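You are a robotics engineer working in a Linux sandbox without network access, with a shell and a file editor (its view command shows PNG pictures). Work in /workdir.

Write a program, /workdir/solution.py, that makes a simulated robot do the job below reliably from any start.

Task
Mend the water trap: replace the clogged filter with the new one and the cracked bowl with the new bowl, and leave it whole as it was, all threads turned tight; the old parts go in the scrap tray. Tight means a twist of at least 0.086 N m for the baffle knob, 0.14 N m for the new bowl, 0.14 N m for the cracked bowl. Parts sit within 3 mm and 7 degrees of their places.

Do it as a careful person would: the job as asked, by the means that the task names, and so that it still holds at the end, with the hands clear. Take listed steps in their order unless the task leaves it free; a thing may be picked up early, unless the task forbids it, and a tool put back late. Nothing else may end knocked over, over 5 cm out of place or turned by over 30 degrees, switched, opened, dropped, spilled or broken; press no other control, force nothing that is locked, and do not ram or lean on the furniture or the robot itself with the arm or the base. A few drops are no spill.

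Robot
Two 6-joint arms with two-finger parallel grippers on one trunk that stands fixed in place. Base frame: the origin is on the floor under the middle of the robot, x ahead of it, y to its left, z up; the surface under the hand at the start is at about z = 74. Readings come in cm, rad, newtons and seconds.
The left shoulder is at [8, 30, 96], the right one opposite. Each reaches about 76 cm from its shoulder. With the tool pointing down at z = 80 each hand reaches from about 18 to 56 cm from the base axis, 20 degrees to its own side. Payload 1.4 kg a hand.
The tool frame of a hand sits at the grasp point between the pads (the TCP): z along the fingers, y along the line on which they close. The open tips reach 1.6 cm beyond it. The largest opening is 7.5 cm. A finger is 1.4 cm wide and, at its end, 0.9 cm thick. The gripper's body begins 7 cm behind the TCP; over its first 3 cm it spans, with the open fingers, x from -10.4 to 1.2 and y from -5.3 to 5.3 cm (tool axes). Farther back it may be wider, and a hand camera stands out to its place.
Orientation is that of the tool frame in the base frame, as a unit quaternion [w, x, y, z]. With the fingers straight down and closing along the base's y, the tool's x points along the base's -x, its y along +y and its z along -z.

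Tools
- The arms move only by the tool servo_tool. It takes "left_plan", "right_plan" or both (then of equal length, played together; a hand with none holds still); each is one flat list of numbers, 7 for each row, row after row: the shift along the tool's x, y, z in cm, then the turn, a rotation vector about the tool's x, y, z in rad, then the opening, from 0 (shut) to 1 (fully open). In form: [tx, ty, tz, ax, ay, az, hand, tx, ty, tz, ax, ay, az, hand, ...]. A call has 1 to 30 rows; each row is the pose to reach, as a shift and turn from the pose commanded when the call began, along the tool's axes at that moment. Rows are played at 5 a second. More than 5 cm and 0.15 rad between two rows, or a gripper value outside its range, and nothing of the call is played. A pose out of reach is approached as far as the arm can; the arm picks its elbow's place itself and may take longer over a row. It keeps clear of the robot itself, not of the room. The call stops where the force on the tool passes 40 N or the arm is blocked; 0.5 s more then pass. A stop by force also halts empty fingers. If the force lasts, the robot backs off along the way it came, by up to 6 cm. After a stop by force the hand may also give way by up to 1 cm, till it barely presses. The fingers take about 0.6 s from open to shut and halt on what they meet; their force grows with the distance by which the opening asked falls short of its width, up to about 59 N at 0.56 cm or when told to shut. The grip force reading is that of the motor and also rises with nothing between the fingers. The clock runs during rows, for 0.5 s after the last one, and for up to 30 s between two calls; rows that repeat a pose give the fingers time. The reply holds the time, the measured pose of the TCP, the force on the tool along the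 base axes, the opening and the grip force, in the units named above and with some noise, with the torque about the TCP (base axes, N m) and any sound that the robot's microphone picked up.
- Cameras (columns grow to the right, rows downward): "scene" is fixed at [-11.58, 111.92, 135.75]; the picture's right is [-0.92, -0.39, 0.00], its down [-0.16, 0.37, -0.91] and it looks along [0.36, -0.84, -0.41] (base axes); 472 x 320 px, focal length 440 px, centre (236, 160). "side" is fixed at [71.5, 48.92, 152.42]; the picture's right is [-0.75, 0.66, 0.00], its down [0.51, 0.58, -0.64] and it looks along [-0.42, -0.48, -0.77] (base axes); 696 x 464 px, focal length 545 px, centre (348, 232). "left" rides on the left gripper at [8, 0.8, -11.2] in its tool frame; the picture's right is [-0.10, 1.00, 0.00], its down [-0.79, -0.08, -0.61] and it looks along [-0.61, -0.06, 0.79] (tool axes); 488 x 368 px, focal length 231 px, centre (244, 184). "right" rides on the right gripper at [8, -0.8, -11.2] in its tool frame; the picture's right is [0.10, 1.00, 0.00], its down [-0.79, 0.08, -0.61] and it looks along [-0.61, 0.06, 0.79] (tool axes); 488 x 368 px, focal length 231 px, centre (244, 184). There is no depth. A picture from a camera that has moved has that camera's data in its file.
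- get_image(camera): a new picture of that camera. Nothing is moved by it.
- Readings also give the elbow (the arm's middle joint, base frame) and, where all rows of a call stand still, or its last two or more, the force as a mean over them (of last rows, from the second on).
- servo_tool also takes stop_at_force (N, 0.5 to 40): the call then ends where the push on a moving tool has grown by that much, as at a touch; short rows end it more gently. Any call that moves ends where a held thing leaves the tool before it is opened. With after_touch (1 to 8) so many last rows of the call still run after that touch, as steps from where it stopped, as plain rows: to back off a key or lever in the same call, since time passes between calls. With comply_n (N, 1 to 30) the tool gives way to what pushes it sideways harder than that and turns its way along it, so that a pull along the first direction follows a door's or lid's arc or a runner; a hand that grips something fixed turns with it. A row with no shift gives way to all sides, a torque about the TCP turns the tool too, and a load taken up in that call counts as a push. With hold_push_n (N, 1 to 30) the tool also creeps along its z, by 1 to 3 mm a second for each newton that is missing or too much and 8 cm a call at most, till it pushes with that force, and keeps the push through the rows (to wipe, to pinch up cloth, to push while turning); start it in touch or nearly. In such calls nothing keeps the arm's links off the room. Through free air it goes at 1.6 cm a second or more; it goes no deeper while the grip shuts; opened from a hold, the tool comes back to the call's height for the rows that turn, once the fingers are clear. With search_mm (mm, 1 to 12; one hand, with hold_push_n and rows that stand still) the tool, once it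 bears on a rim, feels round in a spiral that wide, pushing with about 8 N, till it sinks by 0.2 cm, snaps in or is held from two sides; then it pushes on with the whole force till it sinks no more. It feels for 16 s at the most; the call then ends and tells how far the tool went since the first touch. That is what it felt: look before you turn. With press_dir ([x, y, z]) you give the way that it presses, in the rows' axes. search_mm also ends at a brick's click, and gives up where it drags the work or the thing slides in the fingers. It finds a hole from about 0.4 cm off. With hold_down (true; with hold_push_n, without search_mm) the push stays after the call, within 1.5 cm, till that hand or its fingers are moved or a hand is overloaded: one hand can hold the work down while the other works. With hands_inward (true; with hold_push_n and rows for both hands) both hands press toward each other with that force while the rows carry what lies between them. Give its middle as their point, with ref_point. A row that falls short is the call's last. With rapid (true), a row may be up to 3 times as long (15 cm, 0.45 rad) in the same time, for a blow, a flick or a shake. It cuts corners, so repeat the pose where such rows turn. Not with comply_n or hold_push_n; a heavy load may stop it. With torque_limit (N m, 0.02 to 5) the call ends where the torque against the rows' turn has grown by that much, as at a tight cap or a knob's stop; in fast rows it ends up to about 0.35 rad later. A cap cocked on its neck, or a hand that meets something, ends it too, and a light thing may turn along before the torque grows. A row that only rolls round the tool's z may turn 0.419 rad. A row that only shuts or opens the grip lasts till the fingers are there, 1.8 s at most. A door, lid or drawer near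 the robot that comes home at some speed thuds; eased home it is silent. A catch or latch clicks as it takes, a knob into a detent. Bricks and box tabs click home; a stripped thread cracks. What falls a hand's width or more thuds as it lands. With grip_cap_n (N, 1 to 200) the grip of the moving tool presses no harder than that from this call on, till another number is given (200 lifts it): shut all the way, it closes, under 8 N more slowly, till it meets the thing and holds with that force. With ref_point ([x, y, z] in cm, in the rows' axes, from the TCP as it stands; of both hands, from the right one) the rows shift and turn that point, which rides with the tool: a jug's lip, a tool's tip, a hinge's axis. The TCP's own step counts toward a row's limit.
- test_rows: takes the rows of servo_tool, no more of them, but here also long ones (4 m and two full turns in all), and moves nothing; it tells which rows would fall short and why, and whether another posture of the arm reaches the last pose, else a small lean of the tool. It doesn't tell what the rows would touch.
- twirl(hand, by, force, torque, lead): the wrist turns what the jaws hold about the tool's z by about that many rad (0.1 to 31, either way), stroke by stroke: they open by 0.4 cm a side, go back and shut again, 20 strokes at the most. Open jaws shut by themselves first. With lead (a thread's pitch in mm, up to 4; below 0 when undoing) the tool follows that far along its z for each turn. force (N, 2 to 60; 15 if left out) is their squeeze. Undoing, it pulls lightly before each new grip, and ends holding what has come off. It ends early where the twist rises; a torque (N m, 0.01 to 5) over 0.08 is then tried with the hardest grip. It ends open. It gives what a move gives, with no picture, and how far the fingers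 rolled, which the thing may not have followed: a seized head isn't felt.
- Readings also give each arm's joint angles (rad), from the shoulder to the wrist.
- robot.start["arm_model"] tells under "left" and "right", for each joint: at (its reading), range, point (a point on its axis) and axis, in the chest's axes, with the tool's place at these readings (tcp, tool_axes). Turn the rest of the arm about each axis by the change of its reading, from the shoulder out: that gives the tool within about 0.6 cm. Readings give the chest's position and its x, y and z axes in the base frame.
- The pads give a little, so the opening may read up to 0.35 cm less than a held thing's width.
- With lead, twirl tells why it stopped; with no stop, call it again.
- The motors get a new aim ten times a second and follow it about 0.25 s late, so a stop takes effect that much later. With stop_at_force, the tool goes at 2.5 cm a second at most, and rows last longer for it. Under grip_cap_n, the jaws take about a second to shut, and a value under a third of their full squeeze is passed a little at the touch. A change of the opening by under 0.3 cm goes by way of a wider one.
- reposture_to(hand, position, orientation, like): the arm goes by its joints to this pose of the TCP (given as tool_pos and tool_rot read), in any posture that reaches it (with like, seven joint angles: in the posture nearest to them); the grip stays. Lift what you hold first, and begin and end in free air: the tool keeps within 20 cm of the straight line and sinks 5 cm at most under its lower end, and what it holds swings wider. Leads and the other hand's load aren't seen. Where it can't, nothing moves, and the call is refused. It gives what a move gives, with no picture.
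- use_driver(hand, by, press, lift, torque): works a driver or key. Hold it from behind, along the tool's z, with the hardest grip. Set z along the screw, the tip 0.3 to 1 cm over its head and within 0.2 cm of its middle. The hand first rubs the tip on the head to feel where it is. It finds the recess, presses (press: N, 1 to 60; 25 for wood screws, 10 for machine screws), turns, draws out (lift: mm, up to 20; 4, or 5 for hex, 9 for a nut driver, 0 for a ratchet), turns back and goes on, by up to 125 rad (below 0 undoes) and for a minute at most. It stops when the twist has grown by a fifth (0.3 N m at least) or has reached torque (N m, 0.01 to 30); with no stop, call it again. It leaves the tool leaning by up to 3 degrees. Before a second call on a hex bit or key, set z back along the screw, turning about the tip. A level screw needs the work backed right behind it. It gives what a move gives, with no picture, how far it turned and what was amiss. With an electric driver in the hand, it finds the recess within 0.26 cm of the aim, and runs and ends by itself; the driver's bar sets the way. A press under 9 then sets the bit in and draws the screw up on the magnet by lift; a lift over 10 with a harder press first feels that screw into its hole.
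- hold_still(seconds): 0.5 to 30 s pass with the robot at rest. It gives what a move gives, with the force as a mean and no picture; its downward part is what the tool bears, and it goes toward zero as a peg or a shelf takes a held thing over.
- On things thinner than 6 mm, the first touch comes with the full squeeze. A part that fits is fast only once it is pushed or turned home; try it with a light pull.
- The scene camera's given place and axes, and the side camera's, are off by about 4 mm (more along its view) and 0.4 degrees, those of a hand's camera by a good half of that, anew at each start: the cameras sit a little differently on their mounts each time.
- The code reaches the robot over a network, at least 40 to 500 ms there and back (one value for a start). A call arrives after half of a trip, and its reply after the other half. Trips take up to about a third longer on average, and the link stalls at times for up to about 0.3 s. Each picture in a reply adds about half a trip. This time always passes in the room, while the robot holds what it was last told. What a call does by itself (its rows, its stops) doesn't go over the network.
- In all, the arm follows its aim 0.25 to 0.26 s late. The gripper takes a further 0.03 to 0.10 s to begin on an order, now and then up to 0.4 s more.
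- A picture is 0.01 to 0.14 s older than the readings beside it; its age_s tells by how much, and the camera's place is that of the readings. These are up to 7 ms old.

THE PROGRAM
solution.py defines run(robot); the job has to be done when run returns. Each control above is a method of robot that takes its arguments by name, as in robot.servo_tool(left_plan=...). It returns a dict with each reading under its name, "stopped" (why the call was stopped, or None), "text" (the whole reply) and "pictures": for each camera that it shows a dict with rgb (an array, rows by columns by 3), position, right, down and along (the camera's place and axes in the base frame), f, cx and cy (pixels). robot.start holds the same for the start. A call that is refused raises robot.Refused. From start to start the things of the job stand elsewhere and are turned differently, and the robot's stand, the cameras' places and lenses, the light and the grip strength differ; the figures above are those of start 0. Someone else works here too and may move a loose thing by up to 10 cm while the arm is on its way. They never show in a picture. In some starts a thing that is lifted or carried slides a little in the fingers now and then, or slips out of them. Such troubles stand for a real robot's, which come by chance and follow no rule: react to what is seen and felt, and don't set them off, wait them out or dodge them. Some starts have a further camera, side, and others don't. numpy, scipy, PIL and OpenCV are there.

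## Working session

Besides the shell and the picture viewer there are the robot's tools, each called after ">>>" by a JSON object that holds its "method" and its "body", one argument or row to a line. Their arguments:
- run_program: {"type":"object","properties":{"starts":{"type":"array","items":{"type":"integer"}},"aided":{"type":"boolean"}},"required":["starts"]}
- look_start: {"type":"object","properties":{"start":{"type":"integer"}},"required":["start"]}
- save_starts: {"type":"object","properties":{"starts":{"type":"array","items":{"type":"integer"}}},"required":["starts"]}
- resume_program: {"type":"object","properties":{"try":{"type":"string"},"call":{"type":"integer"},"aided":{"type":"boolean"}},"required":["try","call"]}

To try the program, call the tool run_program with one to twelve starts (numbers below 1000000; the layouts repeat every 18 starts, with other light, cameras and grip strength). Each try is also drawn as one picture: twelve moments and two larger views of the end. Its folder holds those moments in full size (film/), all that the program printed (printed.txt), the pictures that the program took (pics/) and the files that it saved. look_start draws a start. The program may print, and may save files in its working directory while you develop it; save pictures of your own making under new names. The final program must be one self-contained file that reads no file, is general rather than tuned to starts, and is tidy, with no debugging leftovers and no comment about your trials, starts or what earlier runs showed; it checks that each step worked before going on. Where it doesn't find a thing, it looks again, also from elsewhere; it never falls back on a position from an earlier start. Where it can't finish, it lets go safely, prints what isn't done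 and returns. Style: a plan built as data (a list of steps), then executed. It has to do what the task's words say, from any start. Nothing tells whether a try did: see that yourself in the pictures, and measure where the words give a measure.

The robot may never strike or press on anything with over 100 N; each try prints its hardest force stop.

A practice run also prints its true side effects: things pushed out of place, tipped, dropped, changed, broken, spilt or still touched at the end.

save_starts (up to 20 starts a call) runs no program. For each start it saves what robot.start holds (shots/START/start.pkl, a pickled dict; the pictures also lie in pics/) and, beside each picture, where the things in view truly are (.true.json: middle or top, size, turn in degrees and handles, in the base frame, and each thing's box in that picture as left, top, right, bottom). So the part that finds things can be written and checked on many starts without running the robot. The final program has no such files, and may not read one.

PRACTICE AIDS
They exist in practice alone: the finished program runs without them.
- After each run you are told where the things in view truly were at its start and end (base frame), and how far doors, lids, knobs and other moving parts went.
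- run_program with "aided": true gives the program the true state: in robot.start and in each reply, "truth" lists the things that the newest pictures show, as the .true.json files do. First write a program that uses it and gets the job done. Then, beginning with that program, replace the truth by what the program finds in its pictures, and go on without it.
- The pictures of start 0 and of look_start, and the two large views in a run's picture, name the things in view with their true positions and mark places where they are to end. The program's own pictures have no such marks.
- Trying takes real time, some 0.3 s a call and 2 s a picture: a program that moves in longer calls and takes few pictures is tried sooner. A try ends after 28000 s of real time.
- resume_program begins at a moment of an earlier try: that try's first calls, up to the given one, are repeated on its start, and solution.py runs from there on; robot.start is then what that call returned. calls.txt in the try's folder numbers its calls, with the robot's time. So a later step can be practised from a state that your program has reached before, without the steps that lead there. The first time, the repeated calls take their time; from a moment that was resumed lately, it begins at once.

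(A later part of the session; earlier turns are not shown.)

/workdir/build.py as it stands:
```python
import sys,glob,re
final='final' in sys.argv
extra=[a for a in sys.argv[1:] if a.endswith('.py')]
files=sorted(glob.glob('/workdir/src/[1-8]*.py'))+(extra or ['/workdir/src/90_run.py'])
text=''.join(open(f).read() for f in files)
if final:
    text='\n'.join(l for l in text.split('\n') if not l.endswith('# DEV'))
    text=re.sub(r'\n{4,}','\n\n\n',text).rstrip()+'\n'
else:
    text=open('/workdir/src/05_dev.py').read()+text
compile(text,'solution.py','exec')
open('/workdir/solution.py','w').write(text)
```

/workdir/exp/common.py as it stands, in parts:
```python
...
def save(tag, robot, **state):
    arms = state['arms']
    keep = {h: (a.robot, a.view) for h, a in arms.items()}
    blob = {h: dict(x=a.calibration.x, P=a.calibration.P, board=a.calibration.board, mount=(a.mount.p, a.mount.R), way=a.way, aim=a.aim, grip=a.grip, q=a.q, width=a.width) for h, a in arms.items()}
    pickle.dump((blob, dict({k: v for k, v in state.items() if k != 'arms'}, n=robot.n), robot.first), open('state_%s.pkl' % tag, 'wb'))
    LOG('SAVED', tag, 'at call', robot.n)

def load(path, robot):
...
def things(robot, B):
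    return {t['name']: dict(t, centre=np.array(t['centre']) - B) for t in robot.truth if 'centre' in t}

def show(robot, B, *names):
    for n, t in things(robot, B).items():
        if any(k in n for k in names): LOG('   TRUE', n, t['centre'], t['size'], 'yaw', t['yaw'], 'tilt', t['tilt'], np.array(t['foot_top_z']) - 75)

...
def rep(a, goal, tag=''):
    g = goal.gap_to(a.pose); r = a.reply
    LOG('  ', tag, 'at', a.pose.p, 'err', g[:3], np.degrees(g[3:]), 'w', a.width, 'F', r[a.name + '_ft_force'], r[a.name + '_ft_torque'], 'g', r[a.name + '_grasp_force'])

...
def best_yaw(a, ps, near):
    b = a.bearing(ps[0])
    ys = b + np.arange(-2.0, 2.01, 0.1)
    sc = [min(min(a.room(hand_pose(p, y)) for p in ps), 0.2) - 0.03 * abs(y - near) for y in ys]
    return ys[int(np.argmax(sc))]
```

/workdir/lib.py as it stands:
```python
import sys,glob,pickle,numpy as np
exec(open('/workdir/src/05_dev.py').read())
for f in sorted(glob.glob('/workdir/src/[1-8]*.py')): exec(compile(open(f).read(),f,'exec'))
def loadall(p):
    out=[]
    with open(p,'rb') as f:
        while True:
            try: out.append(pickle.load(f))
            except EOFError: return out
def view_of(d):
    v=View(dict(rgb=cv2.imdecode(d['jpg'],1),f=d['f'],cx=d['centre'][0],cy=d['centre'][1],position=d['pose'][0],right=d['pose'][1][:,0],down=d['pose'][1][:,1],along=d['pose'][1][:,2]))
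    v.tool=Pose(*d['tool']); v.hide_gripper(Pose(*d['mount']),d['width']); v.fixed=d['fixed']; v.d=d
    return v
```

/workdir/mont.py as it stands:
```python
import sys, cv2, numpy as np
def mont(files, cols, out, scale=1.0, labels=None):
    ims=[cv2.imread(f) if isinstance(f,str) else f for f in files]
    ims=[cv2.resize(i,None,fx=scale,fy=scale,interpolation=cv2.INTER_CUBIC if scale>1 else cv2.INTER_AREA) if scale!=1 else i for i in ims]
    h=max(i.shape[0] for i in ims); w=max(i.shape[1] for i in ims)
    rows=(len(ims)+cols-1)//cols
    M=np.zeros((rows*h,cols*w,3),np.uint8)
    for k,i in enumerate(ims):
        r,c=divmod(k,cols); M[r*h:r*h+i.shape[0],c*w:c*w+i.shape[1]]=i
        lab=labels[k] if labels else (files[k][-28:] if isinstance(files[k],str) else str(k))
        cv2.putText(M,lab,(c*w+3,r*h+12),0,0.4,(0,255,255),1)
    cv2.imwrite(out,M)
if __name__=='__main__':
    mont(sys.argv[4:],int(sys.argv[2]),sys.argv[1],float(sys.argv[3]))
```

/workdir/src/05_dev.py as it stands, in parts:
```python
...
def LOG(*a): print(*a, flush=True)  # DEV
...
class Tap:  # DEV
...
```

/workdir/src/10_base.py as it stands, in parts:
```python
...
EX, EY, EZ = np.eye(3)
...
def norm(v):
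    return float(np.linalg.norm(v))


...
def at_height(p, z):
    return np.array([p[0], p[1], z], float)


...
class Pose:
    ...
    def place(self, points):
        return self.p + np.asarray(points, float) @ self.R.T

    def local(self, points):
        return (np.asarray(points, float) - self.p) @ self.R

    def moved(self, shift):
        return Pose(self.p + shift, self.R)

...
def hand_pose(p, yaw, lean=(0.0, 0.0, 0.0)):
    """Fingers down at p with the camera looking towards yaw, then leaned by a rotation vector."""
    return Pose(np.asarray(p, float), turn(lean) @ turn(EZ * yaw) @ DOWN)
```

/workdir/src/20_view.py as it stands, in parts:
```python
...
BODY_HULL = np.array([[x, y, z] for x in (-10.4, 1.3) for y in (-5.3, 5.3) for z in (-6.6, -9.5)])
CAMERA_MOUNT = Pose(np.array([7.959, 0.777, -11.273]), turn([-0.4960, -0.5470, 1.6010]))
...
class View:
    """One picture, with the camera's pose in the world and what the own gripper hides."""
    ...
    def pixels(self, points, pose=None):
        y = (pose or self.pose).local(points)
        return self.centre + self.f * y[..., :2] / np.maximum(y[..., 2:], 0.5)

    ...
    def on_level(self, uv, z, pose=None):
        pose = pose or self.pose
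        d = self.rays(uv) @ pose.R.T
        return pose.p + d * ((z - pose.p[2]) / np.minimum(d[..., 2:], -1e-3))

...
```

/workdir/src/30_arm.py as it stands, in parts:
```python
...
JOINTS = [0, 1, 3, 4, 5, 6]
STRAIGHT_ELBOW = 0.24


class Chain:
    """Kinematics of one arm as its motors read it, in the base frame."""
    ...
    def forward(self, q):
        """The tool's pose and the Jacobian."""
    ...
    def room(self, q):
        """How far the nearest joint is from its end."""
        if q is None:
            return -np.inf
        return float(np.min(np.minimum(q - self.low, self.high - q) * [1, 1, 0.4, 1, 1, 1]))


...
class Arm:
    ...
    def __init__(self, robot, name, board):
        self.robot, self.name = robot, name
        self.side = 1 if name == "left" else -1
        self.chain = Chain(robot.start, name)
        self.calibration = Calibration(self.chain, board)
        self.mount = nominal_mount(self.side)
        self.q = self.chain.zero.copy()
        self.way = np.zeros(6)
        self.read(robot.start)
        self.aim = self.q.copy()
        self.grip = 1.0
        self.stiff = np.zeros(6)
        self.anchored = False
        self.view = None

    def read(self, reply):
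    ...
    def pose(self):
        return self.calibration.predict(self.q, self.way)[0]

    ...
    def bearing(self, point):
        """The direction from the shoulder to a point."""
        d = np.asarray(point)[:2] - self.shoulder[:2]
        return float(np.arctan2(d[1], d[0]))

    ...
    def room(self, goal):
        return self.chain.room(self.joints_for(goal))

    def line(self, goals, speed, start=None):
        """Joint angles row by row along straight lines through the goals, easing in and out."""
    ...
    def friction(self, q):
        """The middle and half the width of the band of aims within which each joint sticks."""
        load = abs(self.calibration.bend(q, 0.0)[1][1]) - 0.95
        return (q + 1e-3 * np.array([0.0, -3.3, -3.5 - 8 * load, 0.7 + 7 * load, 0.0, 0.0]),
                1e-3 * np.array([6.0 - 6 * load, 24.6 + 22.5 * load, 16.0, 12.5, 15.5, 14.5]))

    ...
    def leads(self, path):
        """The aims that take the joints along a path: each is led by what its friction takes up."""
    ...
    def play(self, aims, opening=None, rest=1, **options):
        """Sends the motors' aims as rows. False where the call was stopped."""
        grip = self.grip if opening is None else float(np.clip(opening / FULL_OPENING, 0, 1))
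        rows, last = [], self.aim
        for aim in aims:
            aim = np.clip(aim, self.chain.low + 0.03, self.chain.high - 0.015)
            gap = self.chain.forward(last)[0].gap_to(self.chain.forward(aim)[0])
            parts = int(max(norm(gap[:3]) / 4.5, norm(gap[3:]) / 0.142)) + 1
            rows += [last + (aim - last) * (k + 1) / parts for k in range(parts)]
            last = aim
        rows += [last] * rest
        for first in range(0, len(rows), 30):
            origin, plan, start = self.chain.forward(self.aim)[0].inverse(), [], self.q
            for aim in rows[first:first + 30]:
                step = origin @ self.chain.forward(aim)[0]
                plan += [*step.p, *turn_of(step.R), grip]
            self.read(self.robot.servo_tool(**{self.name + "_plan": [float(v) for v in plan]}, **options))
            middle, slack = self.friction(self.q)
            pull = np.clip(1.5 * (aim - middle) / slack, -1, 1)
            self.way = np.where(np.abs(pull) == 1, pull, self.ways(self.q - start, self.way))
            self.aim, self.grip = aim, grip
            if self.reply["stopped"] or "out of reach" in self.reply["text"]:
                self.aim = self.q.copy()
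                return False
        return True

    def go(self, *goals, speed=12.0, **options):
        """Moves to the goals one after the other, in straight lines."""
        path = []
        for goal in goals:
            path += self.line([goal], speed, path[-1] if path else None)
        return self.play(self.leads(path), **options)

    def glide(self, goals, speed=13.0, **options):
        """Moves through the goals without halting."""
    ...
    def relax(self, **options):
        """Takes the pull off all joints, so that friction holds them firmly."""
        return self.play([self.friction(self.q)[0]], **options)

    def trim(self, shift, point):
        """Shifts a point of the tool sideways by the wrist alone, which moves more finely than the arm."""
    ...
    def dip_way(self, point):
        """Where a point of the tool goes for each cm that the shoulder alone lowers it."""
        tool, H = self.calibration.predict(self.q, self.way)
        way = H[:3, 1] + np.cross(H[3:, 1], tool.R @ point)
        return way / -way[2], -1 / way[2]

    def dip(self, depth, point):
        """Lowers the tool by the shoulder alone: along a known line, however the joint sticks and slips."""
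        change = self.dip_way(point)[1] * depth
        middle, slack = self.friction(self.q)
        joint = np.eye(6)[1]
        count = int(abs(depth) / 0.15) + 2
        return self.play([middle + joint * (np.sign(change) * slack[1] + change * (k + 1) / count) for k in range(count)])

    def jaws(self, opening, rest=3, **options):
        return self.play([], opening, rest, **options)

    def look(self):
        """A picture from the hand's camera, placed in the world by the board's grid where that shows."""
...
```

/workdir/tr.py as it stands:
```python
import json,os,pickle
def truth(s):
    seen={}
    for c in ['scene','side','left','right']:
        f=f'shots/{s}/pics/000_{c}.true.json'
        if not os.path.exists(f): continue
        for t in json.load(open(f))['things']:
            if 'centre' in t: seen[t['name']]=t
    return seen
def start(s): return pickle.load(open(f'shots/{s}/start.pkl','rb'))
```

```bash
cd /workdir; grep -v '\[\]' runs/017_start14/printed.txt | sed "s/\"robot's body\"/B/g" | cut -c1-200
```

```text
28 -2.0 0 [(76, 25.4, B), (80, 25.4, B), (84, 23.0, B), (88, 19.1, B), (93, 19.1, B)]
28 -2.0 0.35 [(76, 23.0, B), (80, 22.2, B), (84, 21.4, B), (88, 16.7, B), (93, 16.7, B)]
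28 -1.4 0 [(76, 22.2, B), (80, 22.2, B), (84, 21.4, B), (88, 18.3, B), (93, 17.5, B)]
28 -1.4 0.35 [(76, 20.6, B), (80, 20.6, B), (84, 20.6, B), (88, 15.9, B), (93, 16.7, B)]
28 -0.7 0 [(76, 20.6, B), (80, 20.6, B), (84, 19.9, B), (88, 15.9, B), (93, 13.6, B)]
28 -0.7 0.35 [(76, 19.1, B), (80, 19.9, B), (84, 19.9, B), (88, 14.4, B), (93, 12.8, B)]
28 0 0 [(76, 19.9, B), (80, 20.6, B), (84, 22.2, B), (88, 21.4, B), (93, 16.7, B)]
28 0 0.35 [(76, 15.1, B), (80, 16.7, B), (84, 17.5, B), (88, 16.7, B), (93, 13.6, B)]
28 0.7 0 [(76, 20.6, B), (80, 20.6, B), (84, 19.9, B), (88, 15.9, B), (93, 15.9, B)]
28 0.7 0.35 [(76, 19.1, B), (80, 19.9, B), (84, 19.9, B), (88, 14.4, B), (93, 15.1, B)]
28 1.4 0 [(76, 22.2, B), (80, 22.2, B), (84, 21.4, B), (88, 18.3, B), (93, 18.3, B)]
28 1.4 0.35 [(76, 20.6, B), (80, 20.6, B), (84, 20.6, B), (88, 15.9, B), (93, 16.7, B)]
12 -2.0 0 [(76, 25.4, B), (84, 23.0, B), (88, 0.0, '')]
12 -1.4 0 [(76, 22.2, B), (84, 21.4, B), (88, 0.0, '')]
12 -0.7 0 [(76, 20.6, B), (84, 19.9, B), (88, 0.0, '')]
12 0 0 [(76, 16.7, B), (84, 16.7, B), (88, 0.0, '')]
12 0.7 0 [(76, 20.6, B), (84, 19.9, B), (88, 0.0, '')]
12 1.4 0 [(76, 22.2, 'he shoulder)'), (84, 22.2, 'he shoulder)'), (88, 22.2, 'he shoulder)')]
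42 -2.0 0 [(76, 34.0, 'he shoulder)'), (84, 34.0, 'he shoulder)'), (88, 34.0, 'he shoulder)')]
42 -1.4 0 [(76, 22.2, B), (84, 21.4, B), (88, 16.7, B)]
42 -0.7 0 [(76, 20.6, B), (84, 19.9, B), (88, 12.8, B)]
42 0 0 [(76, 16.7, B), (84, 16.7, B), (88, 0.0, '')]
42 0.7 0 [(76, 18.3, B), (84, 16.7, B), (88, 15.1, B)]
42 1.4 0 [(76, 22.2, B), (84, 21.4, B), (88, 13.6, B)]
```

```bash
cd /workdir; python3 - <<'EOF'
s=open('src/30_arm.py').read()
s=s.replace('''        """How far the nearest joint is from its end."""
        if q is None:
            return -np.inf
        return float(np.min(np.minimum(q - self.low, self.high - q) * [1, 1, 0.4, 1, 1, 1]))
''','''        """How far the nearest joint is from its end, or the hand from the trunk (rad; 1 cm counts 0.04)."""
        if q is None:
            return -np.inf
        tool = self.forward(q)[0]
        body, camera = tool.place(BODY_HULL), tool.place(CAMERA_MOUNT.p * [1, 0, 1])
        trunk = np.maximum(body[:, 0] - TRUNK_FRONT, body[:, 2] - TRUNK_TOP).min()
        shoulder = max(norm((camera - self.points[0])[:2]) - 9.0, camera[2] - TRUNK_TOP - 10.0)
        ends = np.minimum(q - self.low, self.high - q) * [1, 1, 0.4, 1, 1, 1]
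        return float(min(ends.min(), 0.04 * min(trunk, shoulder)))
''')
s=s.replace("STRAIGHT_ELBOW = 0.24\n","STRAIGHT_ELBOW = 0.24\nTRUNK_FRONT, TRUNK_TOP = 16.6, 95.0\n")
s=s.replace('''            if self.reply["stopped"] or "out of reach" in self.reply["text"]:
                self.aim = self.q.copy()
                return False
''','''            if self.reply["stopped"]:
                self.aim = self.q.copy()
                return False
            if "out of reach" in self.reply["text"]:
                self.aim, self.unsure = np.clip(aim, middle - slack, middle + slack), np.ones(6)
                return False
''')
s=s.replace('''        return self.play(self.leads(path), **options)

    def glide''','''        start, aims = self.q, self.leads(path)
        if not self.play(aims, **options):
            return False
        middle, slack = self.friction(path[-1])
        gain = self.unsure * (np.abs(aims[-1] - middle) > 0.99 * slack) * (np.abs(self.q - start) > 0.02)
        self.aim = self.aim + gain * np.clip(self.q - path[-1], -0.02, 0.02)
        self.unsure = self.unsure / (1 + gain)
        return True

    def glide''')
s=s.replace("        self.stiff = np.zeros(6)\n","        self.stiff = np.zeros(6)\n        self.unsure = np.zeros(6)\n")
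open('src/30_arm.py','w').write(s)
EOF
cat >> exp/common.py <<'EOF'

def reach(a, g, tag=''):
    a.go(g, speed=7); a.relax(rest=0); a.look(); rep(a, g, tag)

def aim_at(a, point, target, within=0.05):
    for k in range(6):
        p = a.pose.place(point); miss = target - (p + a.dip_way(point)[0] * (p[2] - target[2]))
        LOG('     miss', miss[:2], 'above %.2f' % (p[2] - target[2]))
        if norm(miss) < within: return True
        a.trim(miss, point)
EOF
cat > exp/e8.py <<'EOF'

def held(robot, B, a, name, h):
    P = []
    for k in range(3):
        a.look(); t = things(robot, B)[name]; P.append(a.pose.local(t['centre'] - EZ * h / 2))
    LOG('held', np.mean(P, 0), t['tilt']); return np.mean(P, 0)

def put(robot, B, a, name, h, tip, yaw, depth):
    pt = held(robot, B, a, name, h)
    R = hand_pose(tip, yaw).R
    way = a.dip_way(pt)[0]
    g = Pose(tip - way * 0.6 - R @ pt, R); a.go(g.moved(EZ * 1.5)); reach(a, g, 'hover')
    aim_at(a, pt, tip); a.look(); aim_at(a, pt, tip)
    above = a.pose.place(pt)[2] - tip[2]
    a.dip(above + depth, pt); a.look(); LOG('dipped', a.pose.place(pt) - tip); rep(a, g); show(robot, B, name, 'head')
    return pt

def run(robot):
    robot = Tap(robot); h = 'left'
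    arms, st = load('/workdir/runs/015_start14/state_g.pkl', robot); a = arms[h]; B = st['B']; mid = st['yaw']
    a.unsure = np.ones(6)
    C = np.array([-5.0, 1.5, 0]); H = lambda p, z, y=mid: hand_pose(at_height(p, z), y)
    a.go(H(a.pose.p + [5, -3, 0], 12, 0.0), opening=7.5); rep(a, a.pose)
    a.go(H(a.pose.p + [3, 5, 0], 15, 0.8)); a.go(H(a.pose.p + [0, -2, 0], 12, 0.4)); LOG(a.unsure)
    F = np.array([21.6, 27.6, 75.2]) - B; y3 = best_yaw(a, [at_height(F, 12), at_height(F, 6), at_height(F, 1)], a.bearing(F)); LOG('y3', y3, a.room(H(F, 6, y3)))
    a.go(H(F, 12, y3)); a.look(); reach(a, H(F, 5, y3)); reach(a, H(F, 1.3, y3), 'new filter'); a.jaws(0, grip_cap_n=12); a.look(); rep(a, a.pose); show(robot, B, 'new f')
    a.go(H(F, 12, y3), H(C, 12)); a.look(); show(robot, B, 'new f', 'head')
    save('h', robot, arms=arms, B=B, yaw=mid)
    tip = at_height(C, 7.5)
    pt = put(robot, B, a, 'new filter', 2.4, tip, mid, 0.7)
    g = Pose(at_height(C, 4.0) - a.pose.R @ pt, a.pose.R); a.go(g, speed=3); rep(a, g, 'down'); a.look(); show(robot, B, 'new f', 'head')
    a.relax(); a.jaws(4.5); a.look(); show(robot, B, 'new f', 'head')
    P = things(robot, B)['baffle knob']['centre']
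    a.go(H(C, 11), H(P, 11)); a.look(); P = things(robot, B)['baffle knob']['centre']; reach(a, H(P, 1.75), 'knob'); a.jaws(0, grip_cap_n=12); a.look()
    a.go(H(P, 11), H(C, 11))
    save('i', robot, arms=arms, B=B, yaw=mid)
    pt = put(robot, B, a, 'baffle knob', 1.4, tip, mid, 0.6)
    a.jaws(4.5); a.look(); show(robot, B, 'knob', 'head')
    save('j', robot, arms=arms, B=B, yaw=mid)
EOF
python3 build.py exp/common.py exp/e8.py
```

```text
(no output)
```

>>> {"method": "resume_program", "body": {
  "try": "015_start14",
  "call": 165,
  "aided": true
}}

```text
start 14: the program crashed; ended at 473 s after 18 calls; force stops 1, the hardest at 51 N; side effects: none; picture: runs/018_start14/film.png
truly, at the start (base frame, cm): new filter middle [21.6, 27.6, 75.2], turned -87.0 degrees; new bowl middle [28.7, 23.0, 78.6], turned 38.0 degrees; cracked bowl middle [30.5, 6.5, 81.6], turned -90.0 degrees; scrap tray top [31.0, -8.0, 75.4], turned -90.0 degrees; water trap head middle [30.0, 6.5, 78.7], turned -90.0 degrees; scrap tray middle [31.0, -8.0, 76.2], turned -90.0 degrees; repair board middle [35.5, 5.0, 75.0], turned -90.0 degrees; trap leaflet middle [66.8, 4.8, 87.3], turned -86.0 degrees
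truly, at the end (base frame, cm): swirl vane middle [30.5, 6.4, 78.6], turned -90.0 degrees; new filter middle [21.6, 27.6, 75.2], turned -87.0 degrees; baffle knob middle [38.3, 10.9, 75.7], turned 129.0 degrees; new bowl middle [28.7, 23.0, 78.6], turned 38.0 degrees; clogged filter middle [27.2, -8.3, 76.6], turned -90.0 degrees; cracked bowl middle [34.6, -7.4, 79.0], turned -162.0 degrees; scrap tray top [31.0, -8.0, 75.4], turned -90.0 degrees; water trap head middle [30.1, 6.5, 78.7], turned -90.0 degrees; repair board middle [35.5, 5.0, 75.0], turned -90.0 degrees; scrap tray middle [31.0, -8.0, 76.2], turned -90.0 degrees; trap leaflet middle [66.8, 4.8, 87.3], turned -86.0 degrees
7] err [0. 0. 0.] [ 0.  0. -0.] w 7.51 F [-2.6, 1.3, -0.2] [0.06, 0.01, -0.03] g 0.1
[0.25 0.25 0.25 0.33 0.33 0.25]
y3 0.43632224503440414 0.059723540046816556
fix left pw 0.88 n 491 surprise 1 [ 0.01  0.06 -0.01] [ 0.09 -0.06 -0.02]
fix left pw 0.77 n 428 surprise 2 [0.02 0.05 0.03] [ 0.23 -0.06  0.12]
    at [-14.01  22.56   4.96] err [-0.11 -0.04 -0.04] [ 0.16 -0.   -0.07] w 7.51 F [-0.9, 0.3, 0.6] [0.02, -0.06, -0.04] g 0.1
   [174 servo_tool t=458] stopped in row 6 (left hand): the force on the tool passed its limit at 51 N (the readings are from after the stop); the commanded pose is now the measured one []
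fix left pw 0.79 n 411 surprise 1 [ 0.01  0.02 -0.  ] [ 0.09 -0.07  0.06]
   new filter at [-14.03  22.52   4.51] err [-0.13 -0.08  3.21] [-2.31  0.29 -0.26] w 7.45 F [1.3, 1.0, 0.0] [-0.09, -0.2, 0.05] g 0.1
fix left pw 0.82 n 485 surprise 2 [-0.01  0.01  0.  ] [-0.01  0.01  0.08]
    at [-14.04  22.52   4.51] err [0. 0. 0.] [-0. -0. -0.] w 0.0 F [1.1, 0.7, -0.1] [-0.03, -0.02, 0.0] g 0.1
   TRUE new filter [-13.9  22.6   0.2] [1.9, 1.9, 2.4] yaw -87.0 tilt 0 [-1.   1.4]
fix left pw 0.83 n 1210 surprise 5 [0.14 0.05 0.07] [-0.04 -0.19  0.13]
   TRUE new filter [-13.9  22.6   0.2] [1.9, 1.9, 2.4] yaw -87.0 tilt 0 [-1.   1.4]
   TRUE water trap head [-5.4  1.5  3.7] [7.6, 5.3, 7.5] yaw -90.0 tilt 0 [0.  7.5]
SAVED h at call 180
fix left pw 0.82 n 1205 surprise 0 [ 0. -0.  0.] [-0.   -0.01  0.  ]
fix left pw 0.84 n 1221 surprise 0 [ 0.   -0.01  0.  ] [-0.   -0.01  0.  ]
fix left pw 0.87 n 1206 surprise 0 [-0.01  0.    0.  ] [-0. -0.  0.]
held [20.88  9.02 13.16] 0
Traceback (most recent call last):
  File "solution.py", line 810, in run
    pt = put(robot, B, a, 'new filter', 2.4, tip, mid, 0.7)
  File "solution.py", line 792, in put
    g = Pose(tip - way * 0.6 - R @ pt, R); a.go(g.moved(EZ * 1.5)); reach(a, g, 'hover')
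                                           ~~~~^^^^^^^^^^^^^^^^^^^
  File "solution.py", line 621, in go
    path += self.line([goal], speed, path[-1] if path else None)
            ~~~~~~~~~^^^^^^^^^^^^^^^^^^^^^^^^^^^^^^^^^^^^^^^^^^^
  File "solution.py", line 563, in line
    raise Trouble(f"the {self.name} arm does not reach {np.round(goal.p, 1)}")
<run_path>.Trouble: the left arm does not reach [  0.2 -10.3  17.9]
```

```bash
cd /workdir; grep -v -e '^fix' runs/018_start14/printed.txt | cut -c1-170 | head -32
```

```text
    at [-8.54 18.41 11.97] err [0. 0. 0.] [ 0.  0. -0.] w 7.51 F [-2.6, 1.3, -0.2] [0.06, 0.01, -0.03] g 0.1
[0.25 0.25 0.25 0.33 0.33 0.25]
y3 0.43632224503440414 0.059723540046816556
    at [-14.01  22.56   4.96] err [-0.11 -0.04 -0.04] [ 0.16 -0.   -0.07] w 7.51 F [-0.9, 0.3, 0.6] [0.02, -0.06, -0.04] g 0.1
   [174 servo_tool t=458] stopped in row 6 (left hand): the force on the tool passed its limit at 51 N (the readings are from after the stop); the commanded pose is now t
   new filter at [-14.03  22.52   4.51] err [-0.13 -0.08  3.21] [-2.31  0.29 -0.26] w 7.45 F [1.3, 1.0, 0.0] [-0.09, -0.2, 0.05] g 0.1
    at [-14.04  22.52   4.51] err [0. 0. 0.] [-0. -0. -0.] w 0.0 F [1.1, 0.7, -0.1] [-0.03, -0.02, 0.0] g 0.1
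   TRUE new filter [-13.9  22.6   0.2] [1.9, 1.9, 2.4] yaw -87.0 tilt 0 [-1.   1.4]
   TRUE new filter [-13.9  22.6   0.2] [1.9, 1.9, 2.4] yaw -87.0 tilt 0 [-1.   1.4]
   TRUE water trap head [-5.4  1.5  3.7] [7.6, 5.3, 7.5] yaw -90.0 tilt 0 [0.  7.5]
SAVED h at call 180
held [20.88  9.02 13.16] 0
Traceback (most recent call last):
  File "solution.py", line 810, in run
    pt = put(robot, B, a, 'new filter', 2.4, tip, mid, 0.7)
  File "solution.py", line 792, in put
    g = Pose(tip - way * 0.6 - R @ pt, R); a.go(g.moved(EZ * 1.5)); reach(a, g, 'hover')
                                           ~~~~^^^^^^^^^^^^^^^^^^^
  File "solution.py", line 621, in go
    path += self.line([goal], speed, path[-1] if path else None)
            ~~~~~~~~~^^^^^^^^^^^^^^^^^^^^^^^^^^^^^^^^^^^^^^^^^^^
  File "solution.py", line 563, in line
    raise Trouble(f"the {self.name} arm does not reach {np.round(goal.p, 1)}")
<run_path>.Trouble: the left arm does not reach [  0.2 -10.3  17.9]
```

```bash
cd /workdir; ls runs/018_start14/film runs/018_start14/pics; python3 - <<'EOF'
import cv2,glob
from mont import mont
fs=sorted(glob.glob('runs/018_start14/film/*'))
print(cv2.imread(fs[0]).shape)
mont(fs[5:9]+['shots/14/pics/000_scene.png','shots/14/pics/000_side.png'],3,'view/m.png',1.0)
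EOF
```

```text
runs/018_start14/film:
00_440s.png
01_440s.png
02_440s.png
03_465s.png
04_465s.png
05_465s.png
06_465s.png
07_465s.png
08_465s.png
09_473s.png
10_473s.png
11_473s.png

runs/018_start14/pics:
201_left.json
201_left.png
206_left.json
206_left.png
209_left.json
209_left.png
212_left.json
212_left.png
215_left.json
215_left.png
217_left.json
217_left.png
218_left.json
218_left.png
219_left.json
219_left.png
220_left.json
220_left.png
(400, 640, 3)
```

View /workdir/view/m.png

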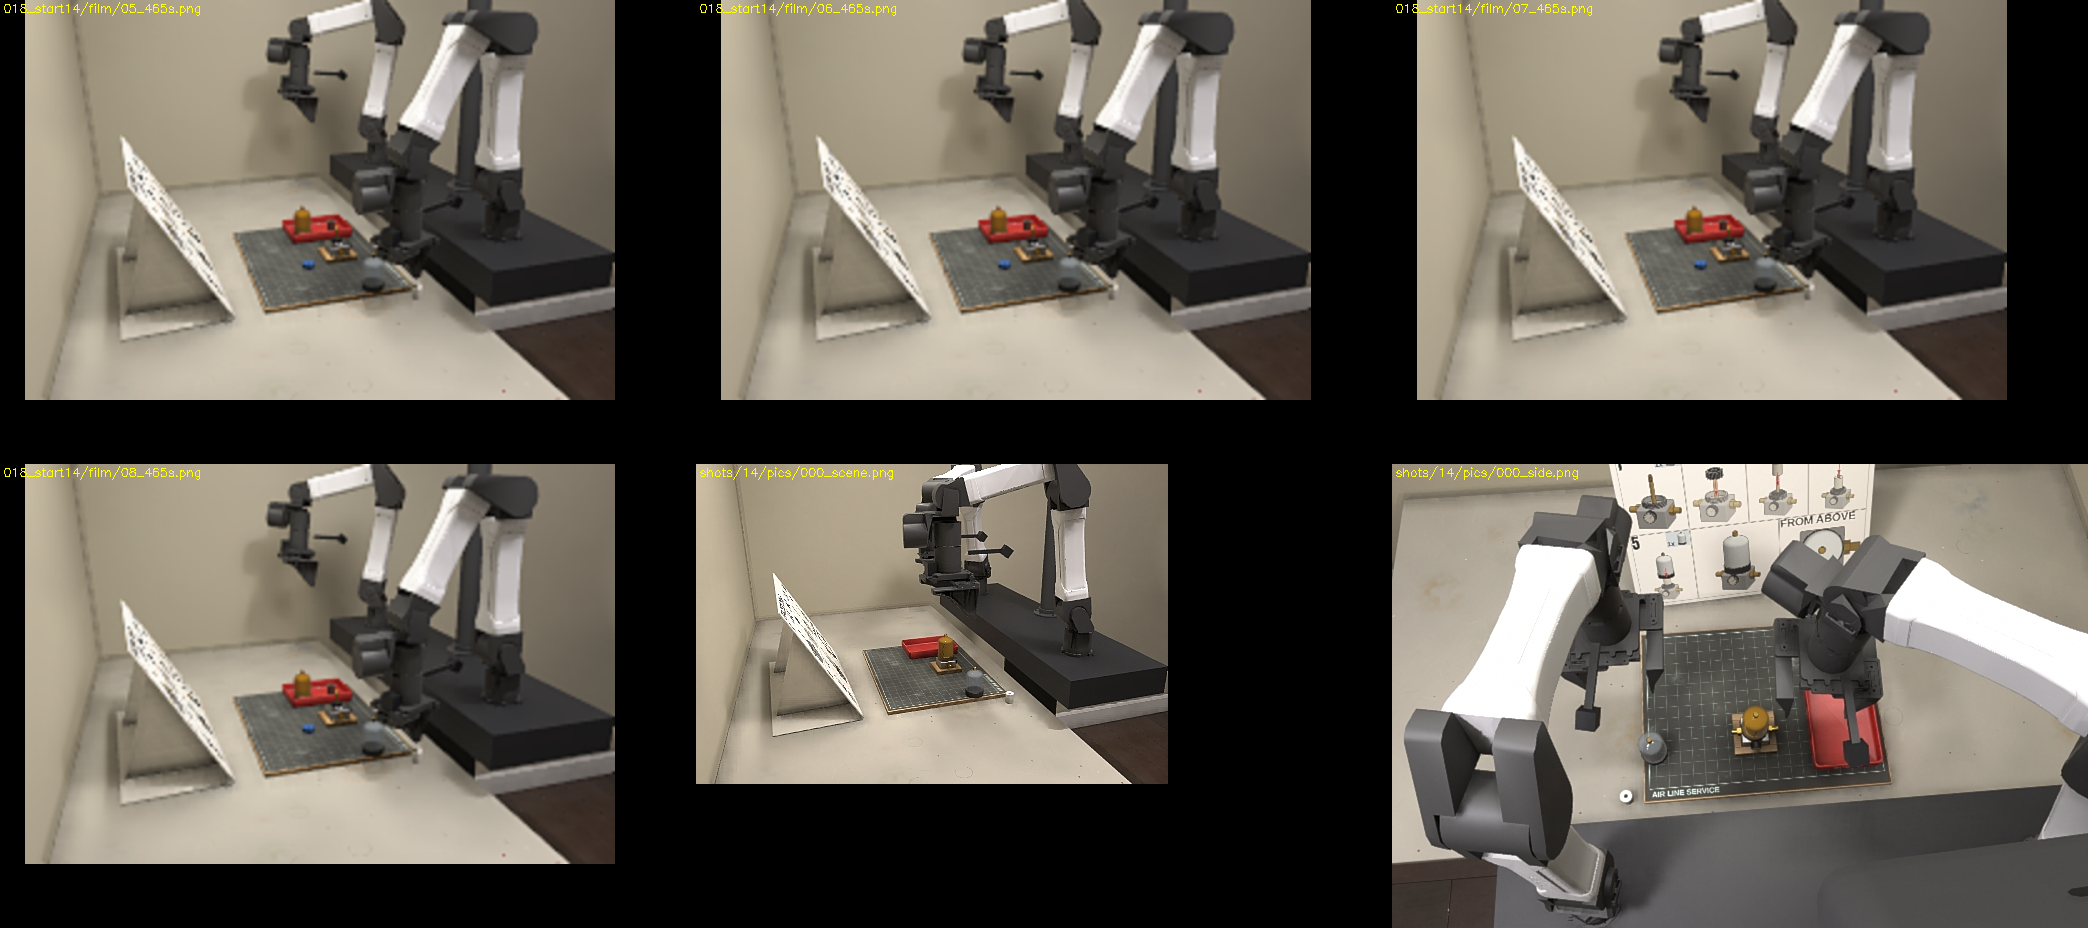

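```bash
cd /workdir; cat > t1.py <<'EOF'
from lib import *
from tr import start
for s,pts in ((14,dict(scene=[(374,218),(246,132),(374,238)],side=[(230,358),(640,323)])),):
    st=start(s)
    for cam,uv in pts.items():
        v=View(st['pictures'][cam])
        for z in (86,88,89.3,91): print(cam,z,np.round(v.on_level(np.array(uv,float),z)[:,:2],1).tolist())
for s in (0,14,9,5):
    st=start(s); print(s,st['chest position'],Chain(st,'left').points[0])
im=cv2.imread('shots/14/pics/000_scene.png'); v=View(start(14)['pictures']['scene'])
im=cv2.resize(im,None,fx=3,fy=3,interpolation=cv2.INTER_CUBIC)
for x,z,c in ((14,89.3,(0,255,0)),(12,89.3,(0,0,255)),(16,89.3,(255,0,0))):
    p=v.pixels(np.array([[x,-45,z],[x,45,z]]))*3
    cv2.line(im,tuple(p[0].astype(int).tolist()),tuple(p[1].astype(int).tolist()),c,1)
cv2.imwrite('view/m.png',im[300:800,650:])
EOF
python3 t1.py
```

```text
scene 86 [[16.0, 43.4], [18.8, -31.4], [20.9, 50.8]]
scene 88 [[18.6, 47.0], [21.3, -23.9], [23.2, 54.0]]
scene 89.3 [[20.3, 49.3], [22.9, -19.1], [24.8, 56.1]]
scene 91 [[22.5, 52.4], [25.0, -12.7], [26.8, 58.9]]
side 86 [[16.2, 26.9], [16.4, -31.1]]
side 88 [[15.9, 26.6], [16.0, -30.0]]
side 89.3 [[15.7, 26.3], [15.8, -29.3]]
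side 91 [[15.4, 26.0], [15.5, -28.5]]
0 [0.0, -0.0, 96.01] [ 6.   30.   91.92]
14 [0.0, 0.01, 95.99] [ 5.99 30.01 91.9 ]
9 [-0.01, -0.0, 95.99] [ 5.98 30.   91.9 ]
5 [-0.0, 0.0, 96.01] [ 6.   30.   91.92]
```

View /workdir/view/m.png

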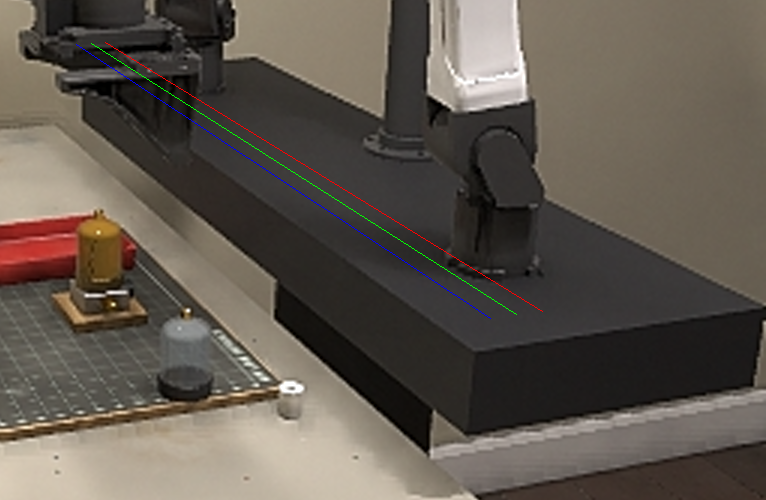

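```bash
cd /workdir; ls; ls src exp runs | head -100; wc -l src/* exp/*; cat build.py
```

```text
A.pkl
build.py
cal.pkl
cal1.py
cal2.py
cal3.py
cal4.py
dev.py
exp
fing.pkl
fing.py
fing2.py
fr.pkl
fr1.py
fr2.py
fr3.py
lib.py
mont.py
pics
runs
shots
solution.py
src
start0
t1.py
t_anchor.py
tr.py
view
exp:
common.py
e1.py
e2.py
e3.py
e4.py
e5.py
e6.py
e7.py
e8.py
e9.py

runs:
003_start0
004_start14
004_start9
005_start15
005_start2
006_start14
007_start14
008_start14
009_start14
010_start14
011_start14
012_start14
012_start9
013_start9
014_start9
015_start14
016_start14
017_start14
018_start14

src:
05_dev.py
10_base.py
20_view.py
30_arm.py
   20 src/05_dev.py
  105 src/10_base.py
  238 src/20_view.py
  345 src/30_arm.py
   72 exp/common.py
   15 exp/e1.py
   29 exp/e2.py
   24 exp/e3.py
   35 exp/e4.py
   23 exp/e5.py
   54 exp/e6.py
   37 exp/e7.py
   39 exp/e8.py
   23 exp/e9.py
 1059 total
import sys,glob,re
final='final' in sys.argv
extra=[a for a in sys.argv[1:] if a.endswith('.py')]
files=sorted(glob.glob('/workdir/src/[1-8]*.py'))+(extra or ['/workdir/src/90_run.py'])
text=''.join(open(f).read() for f in files)
if final:
    text='\n'.join(l for l in text.split('\n') if not l.endswith('# DEV'))
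    text=re.sub(r'\n{4,}','\n\n\n',text).rstrip()+'\n'
else:
    text=open('/workdir/src/05_dev.py').read()+text
compile(text,'solution.py','exec')
open('/workdir/solution.py','w').write(text)
```

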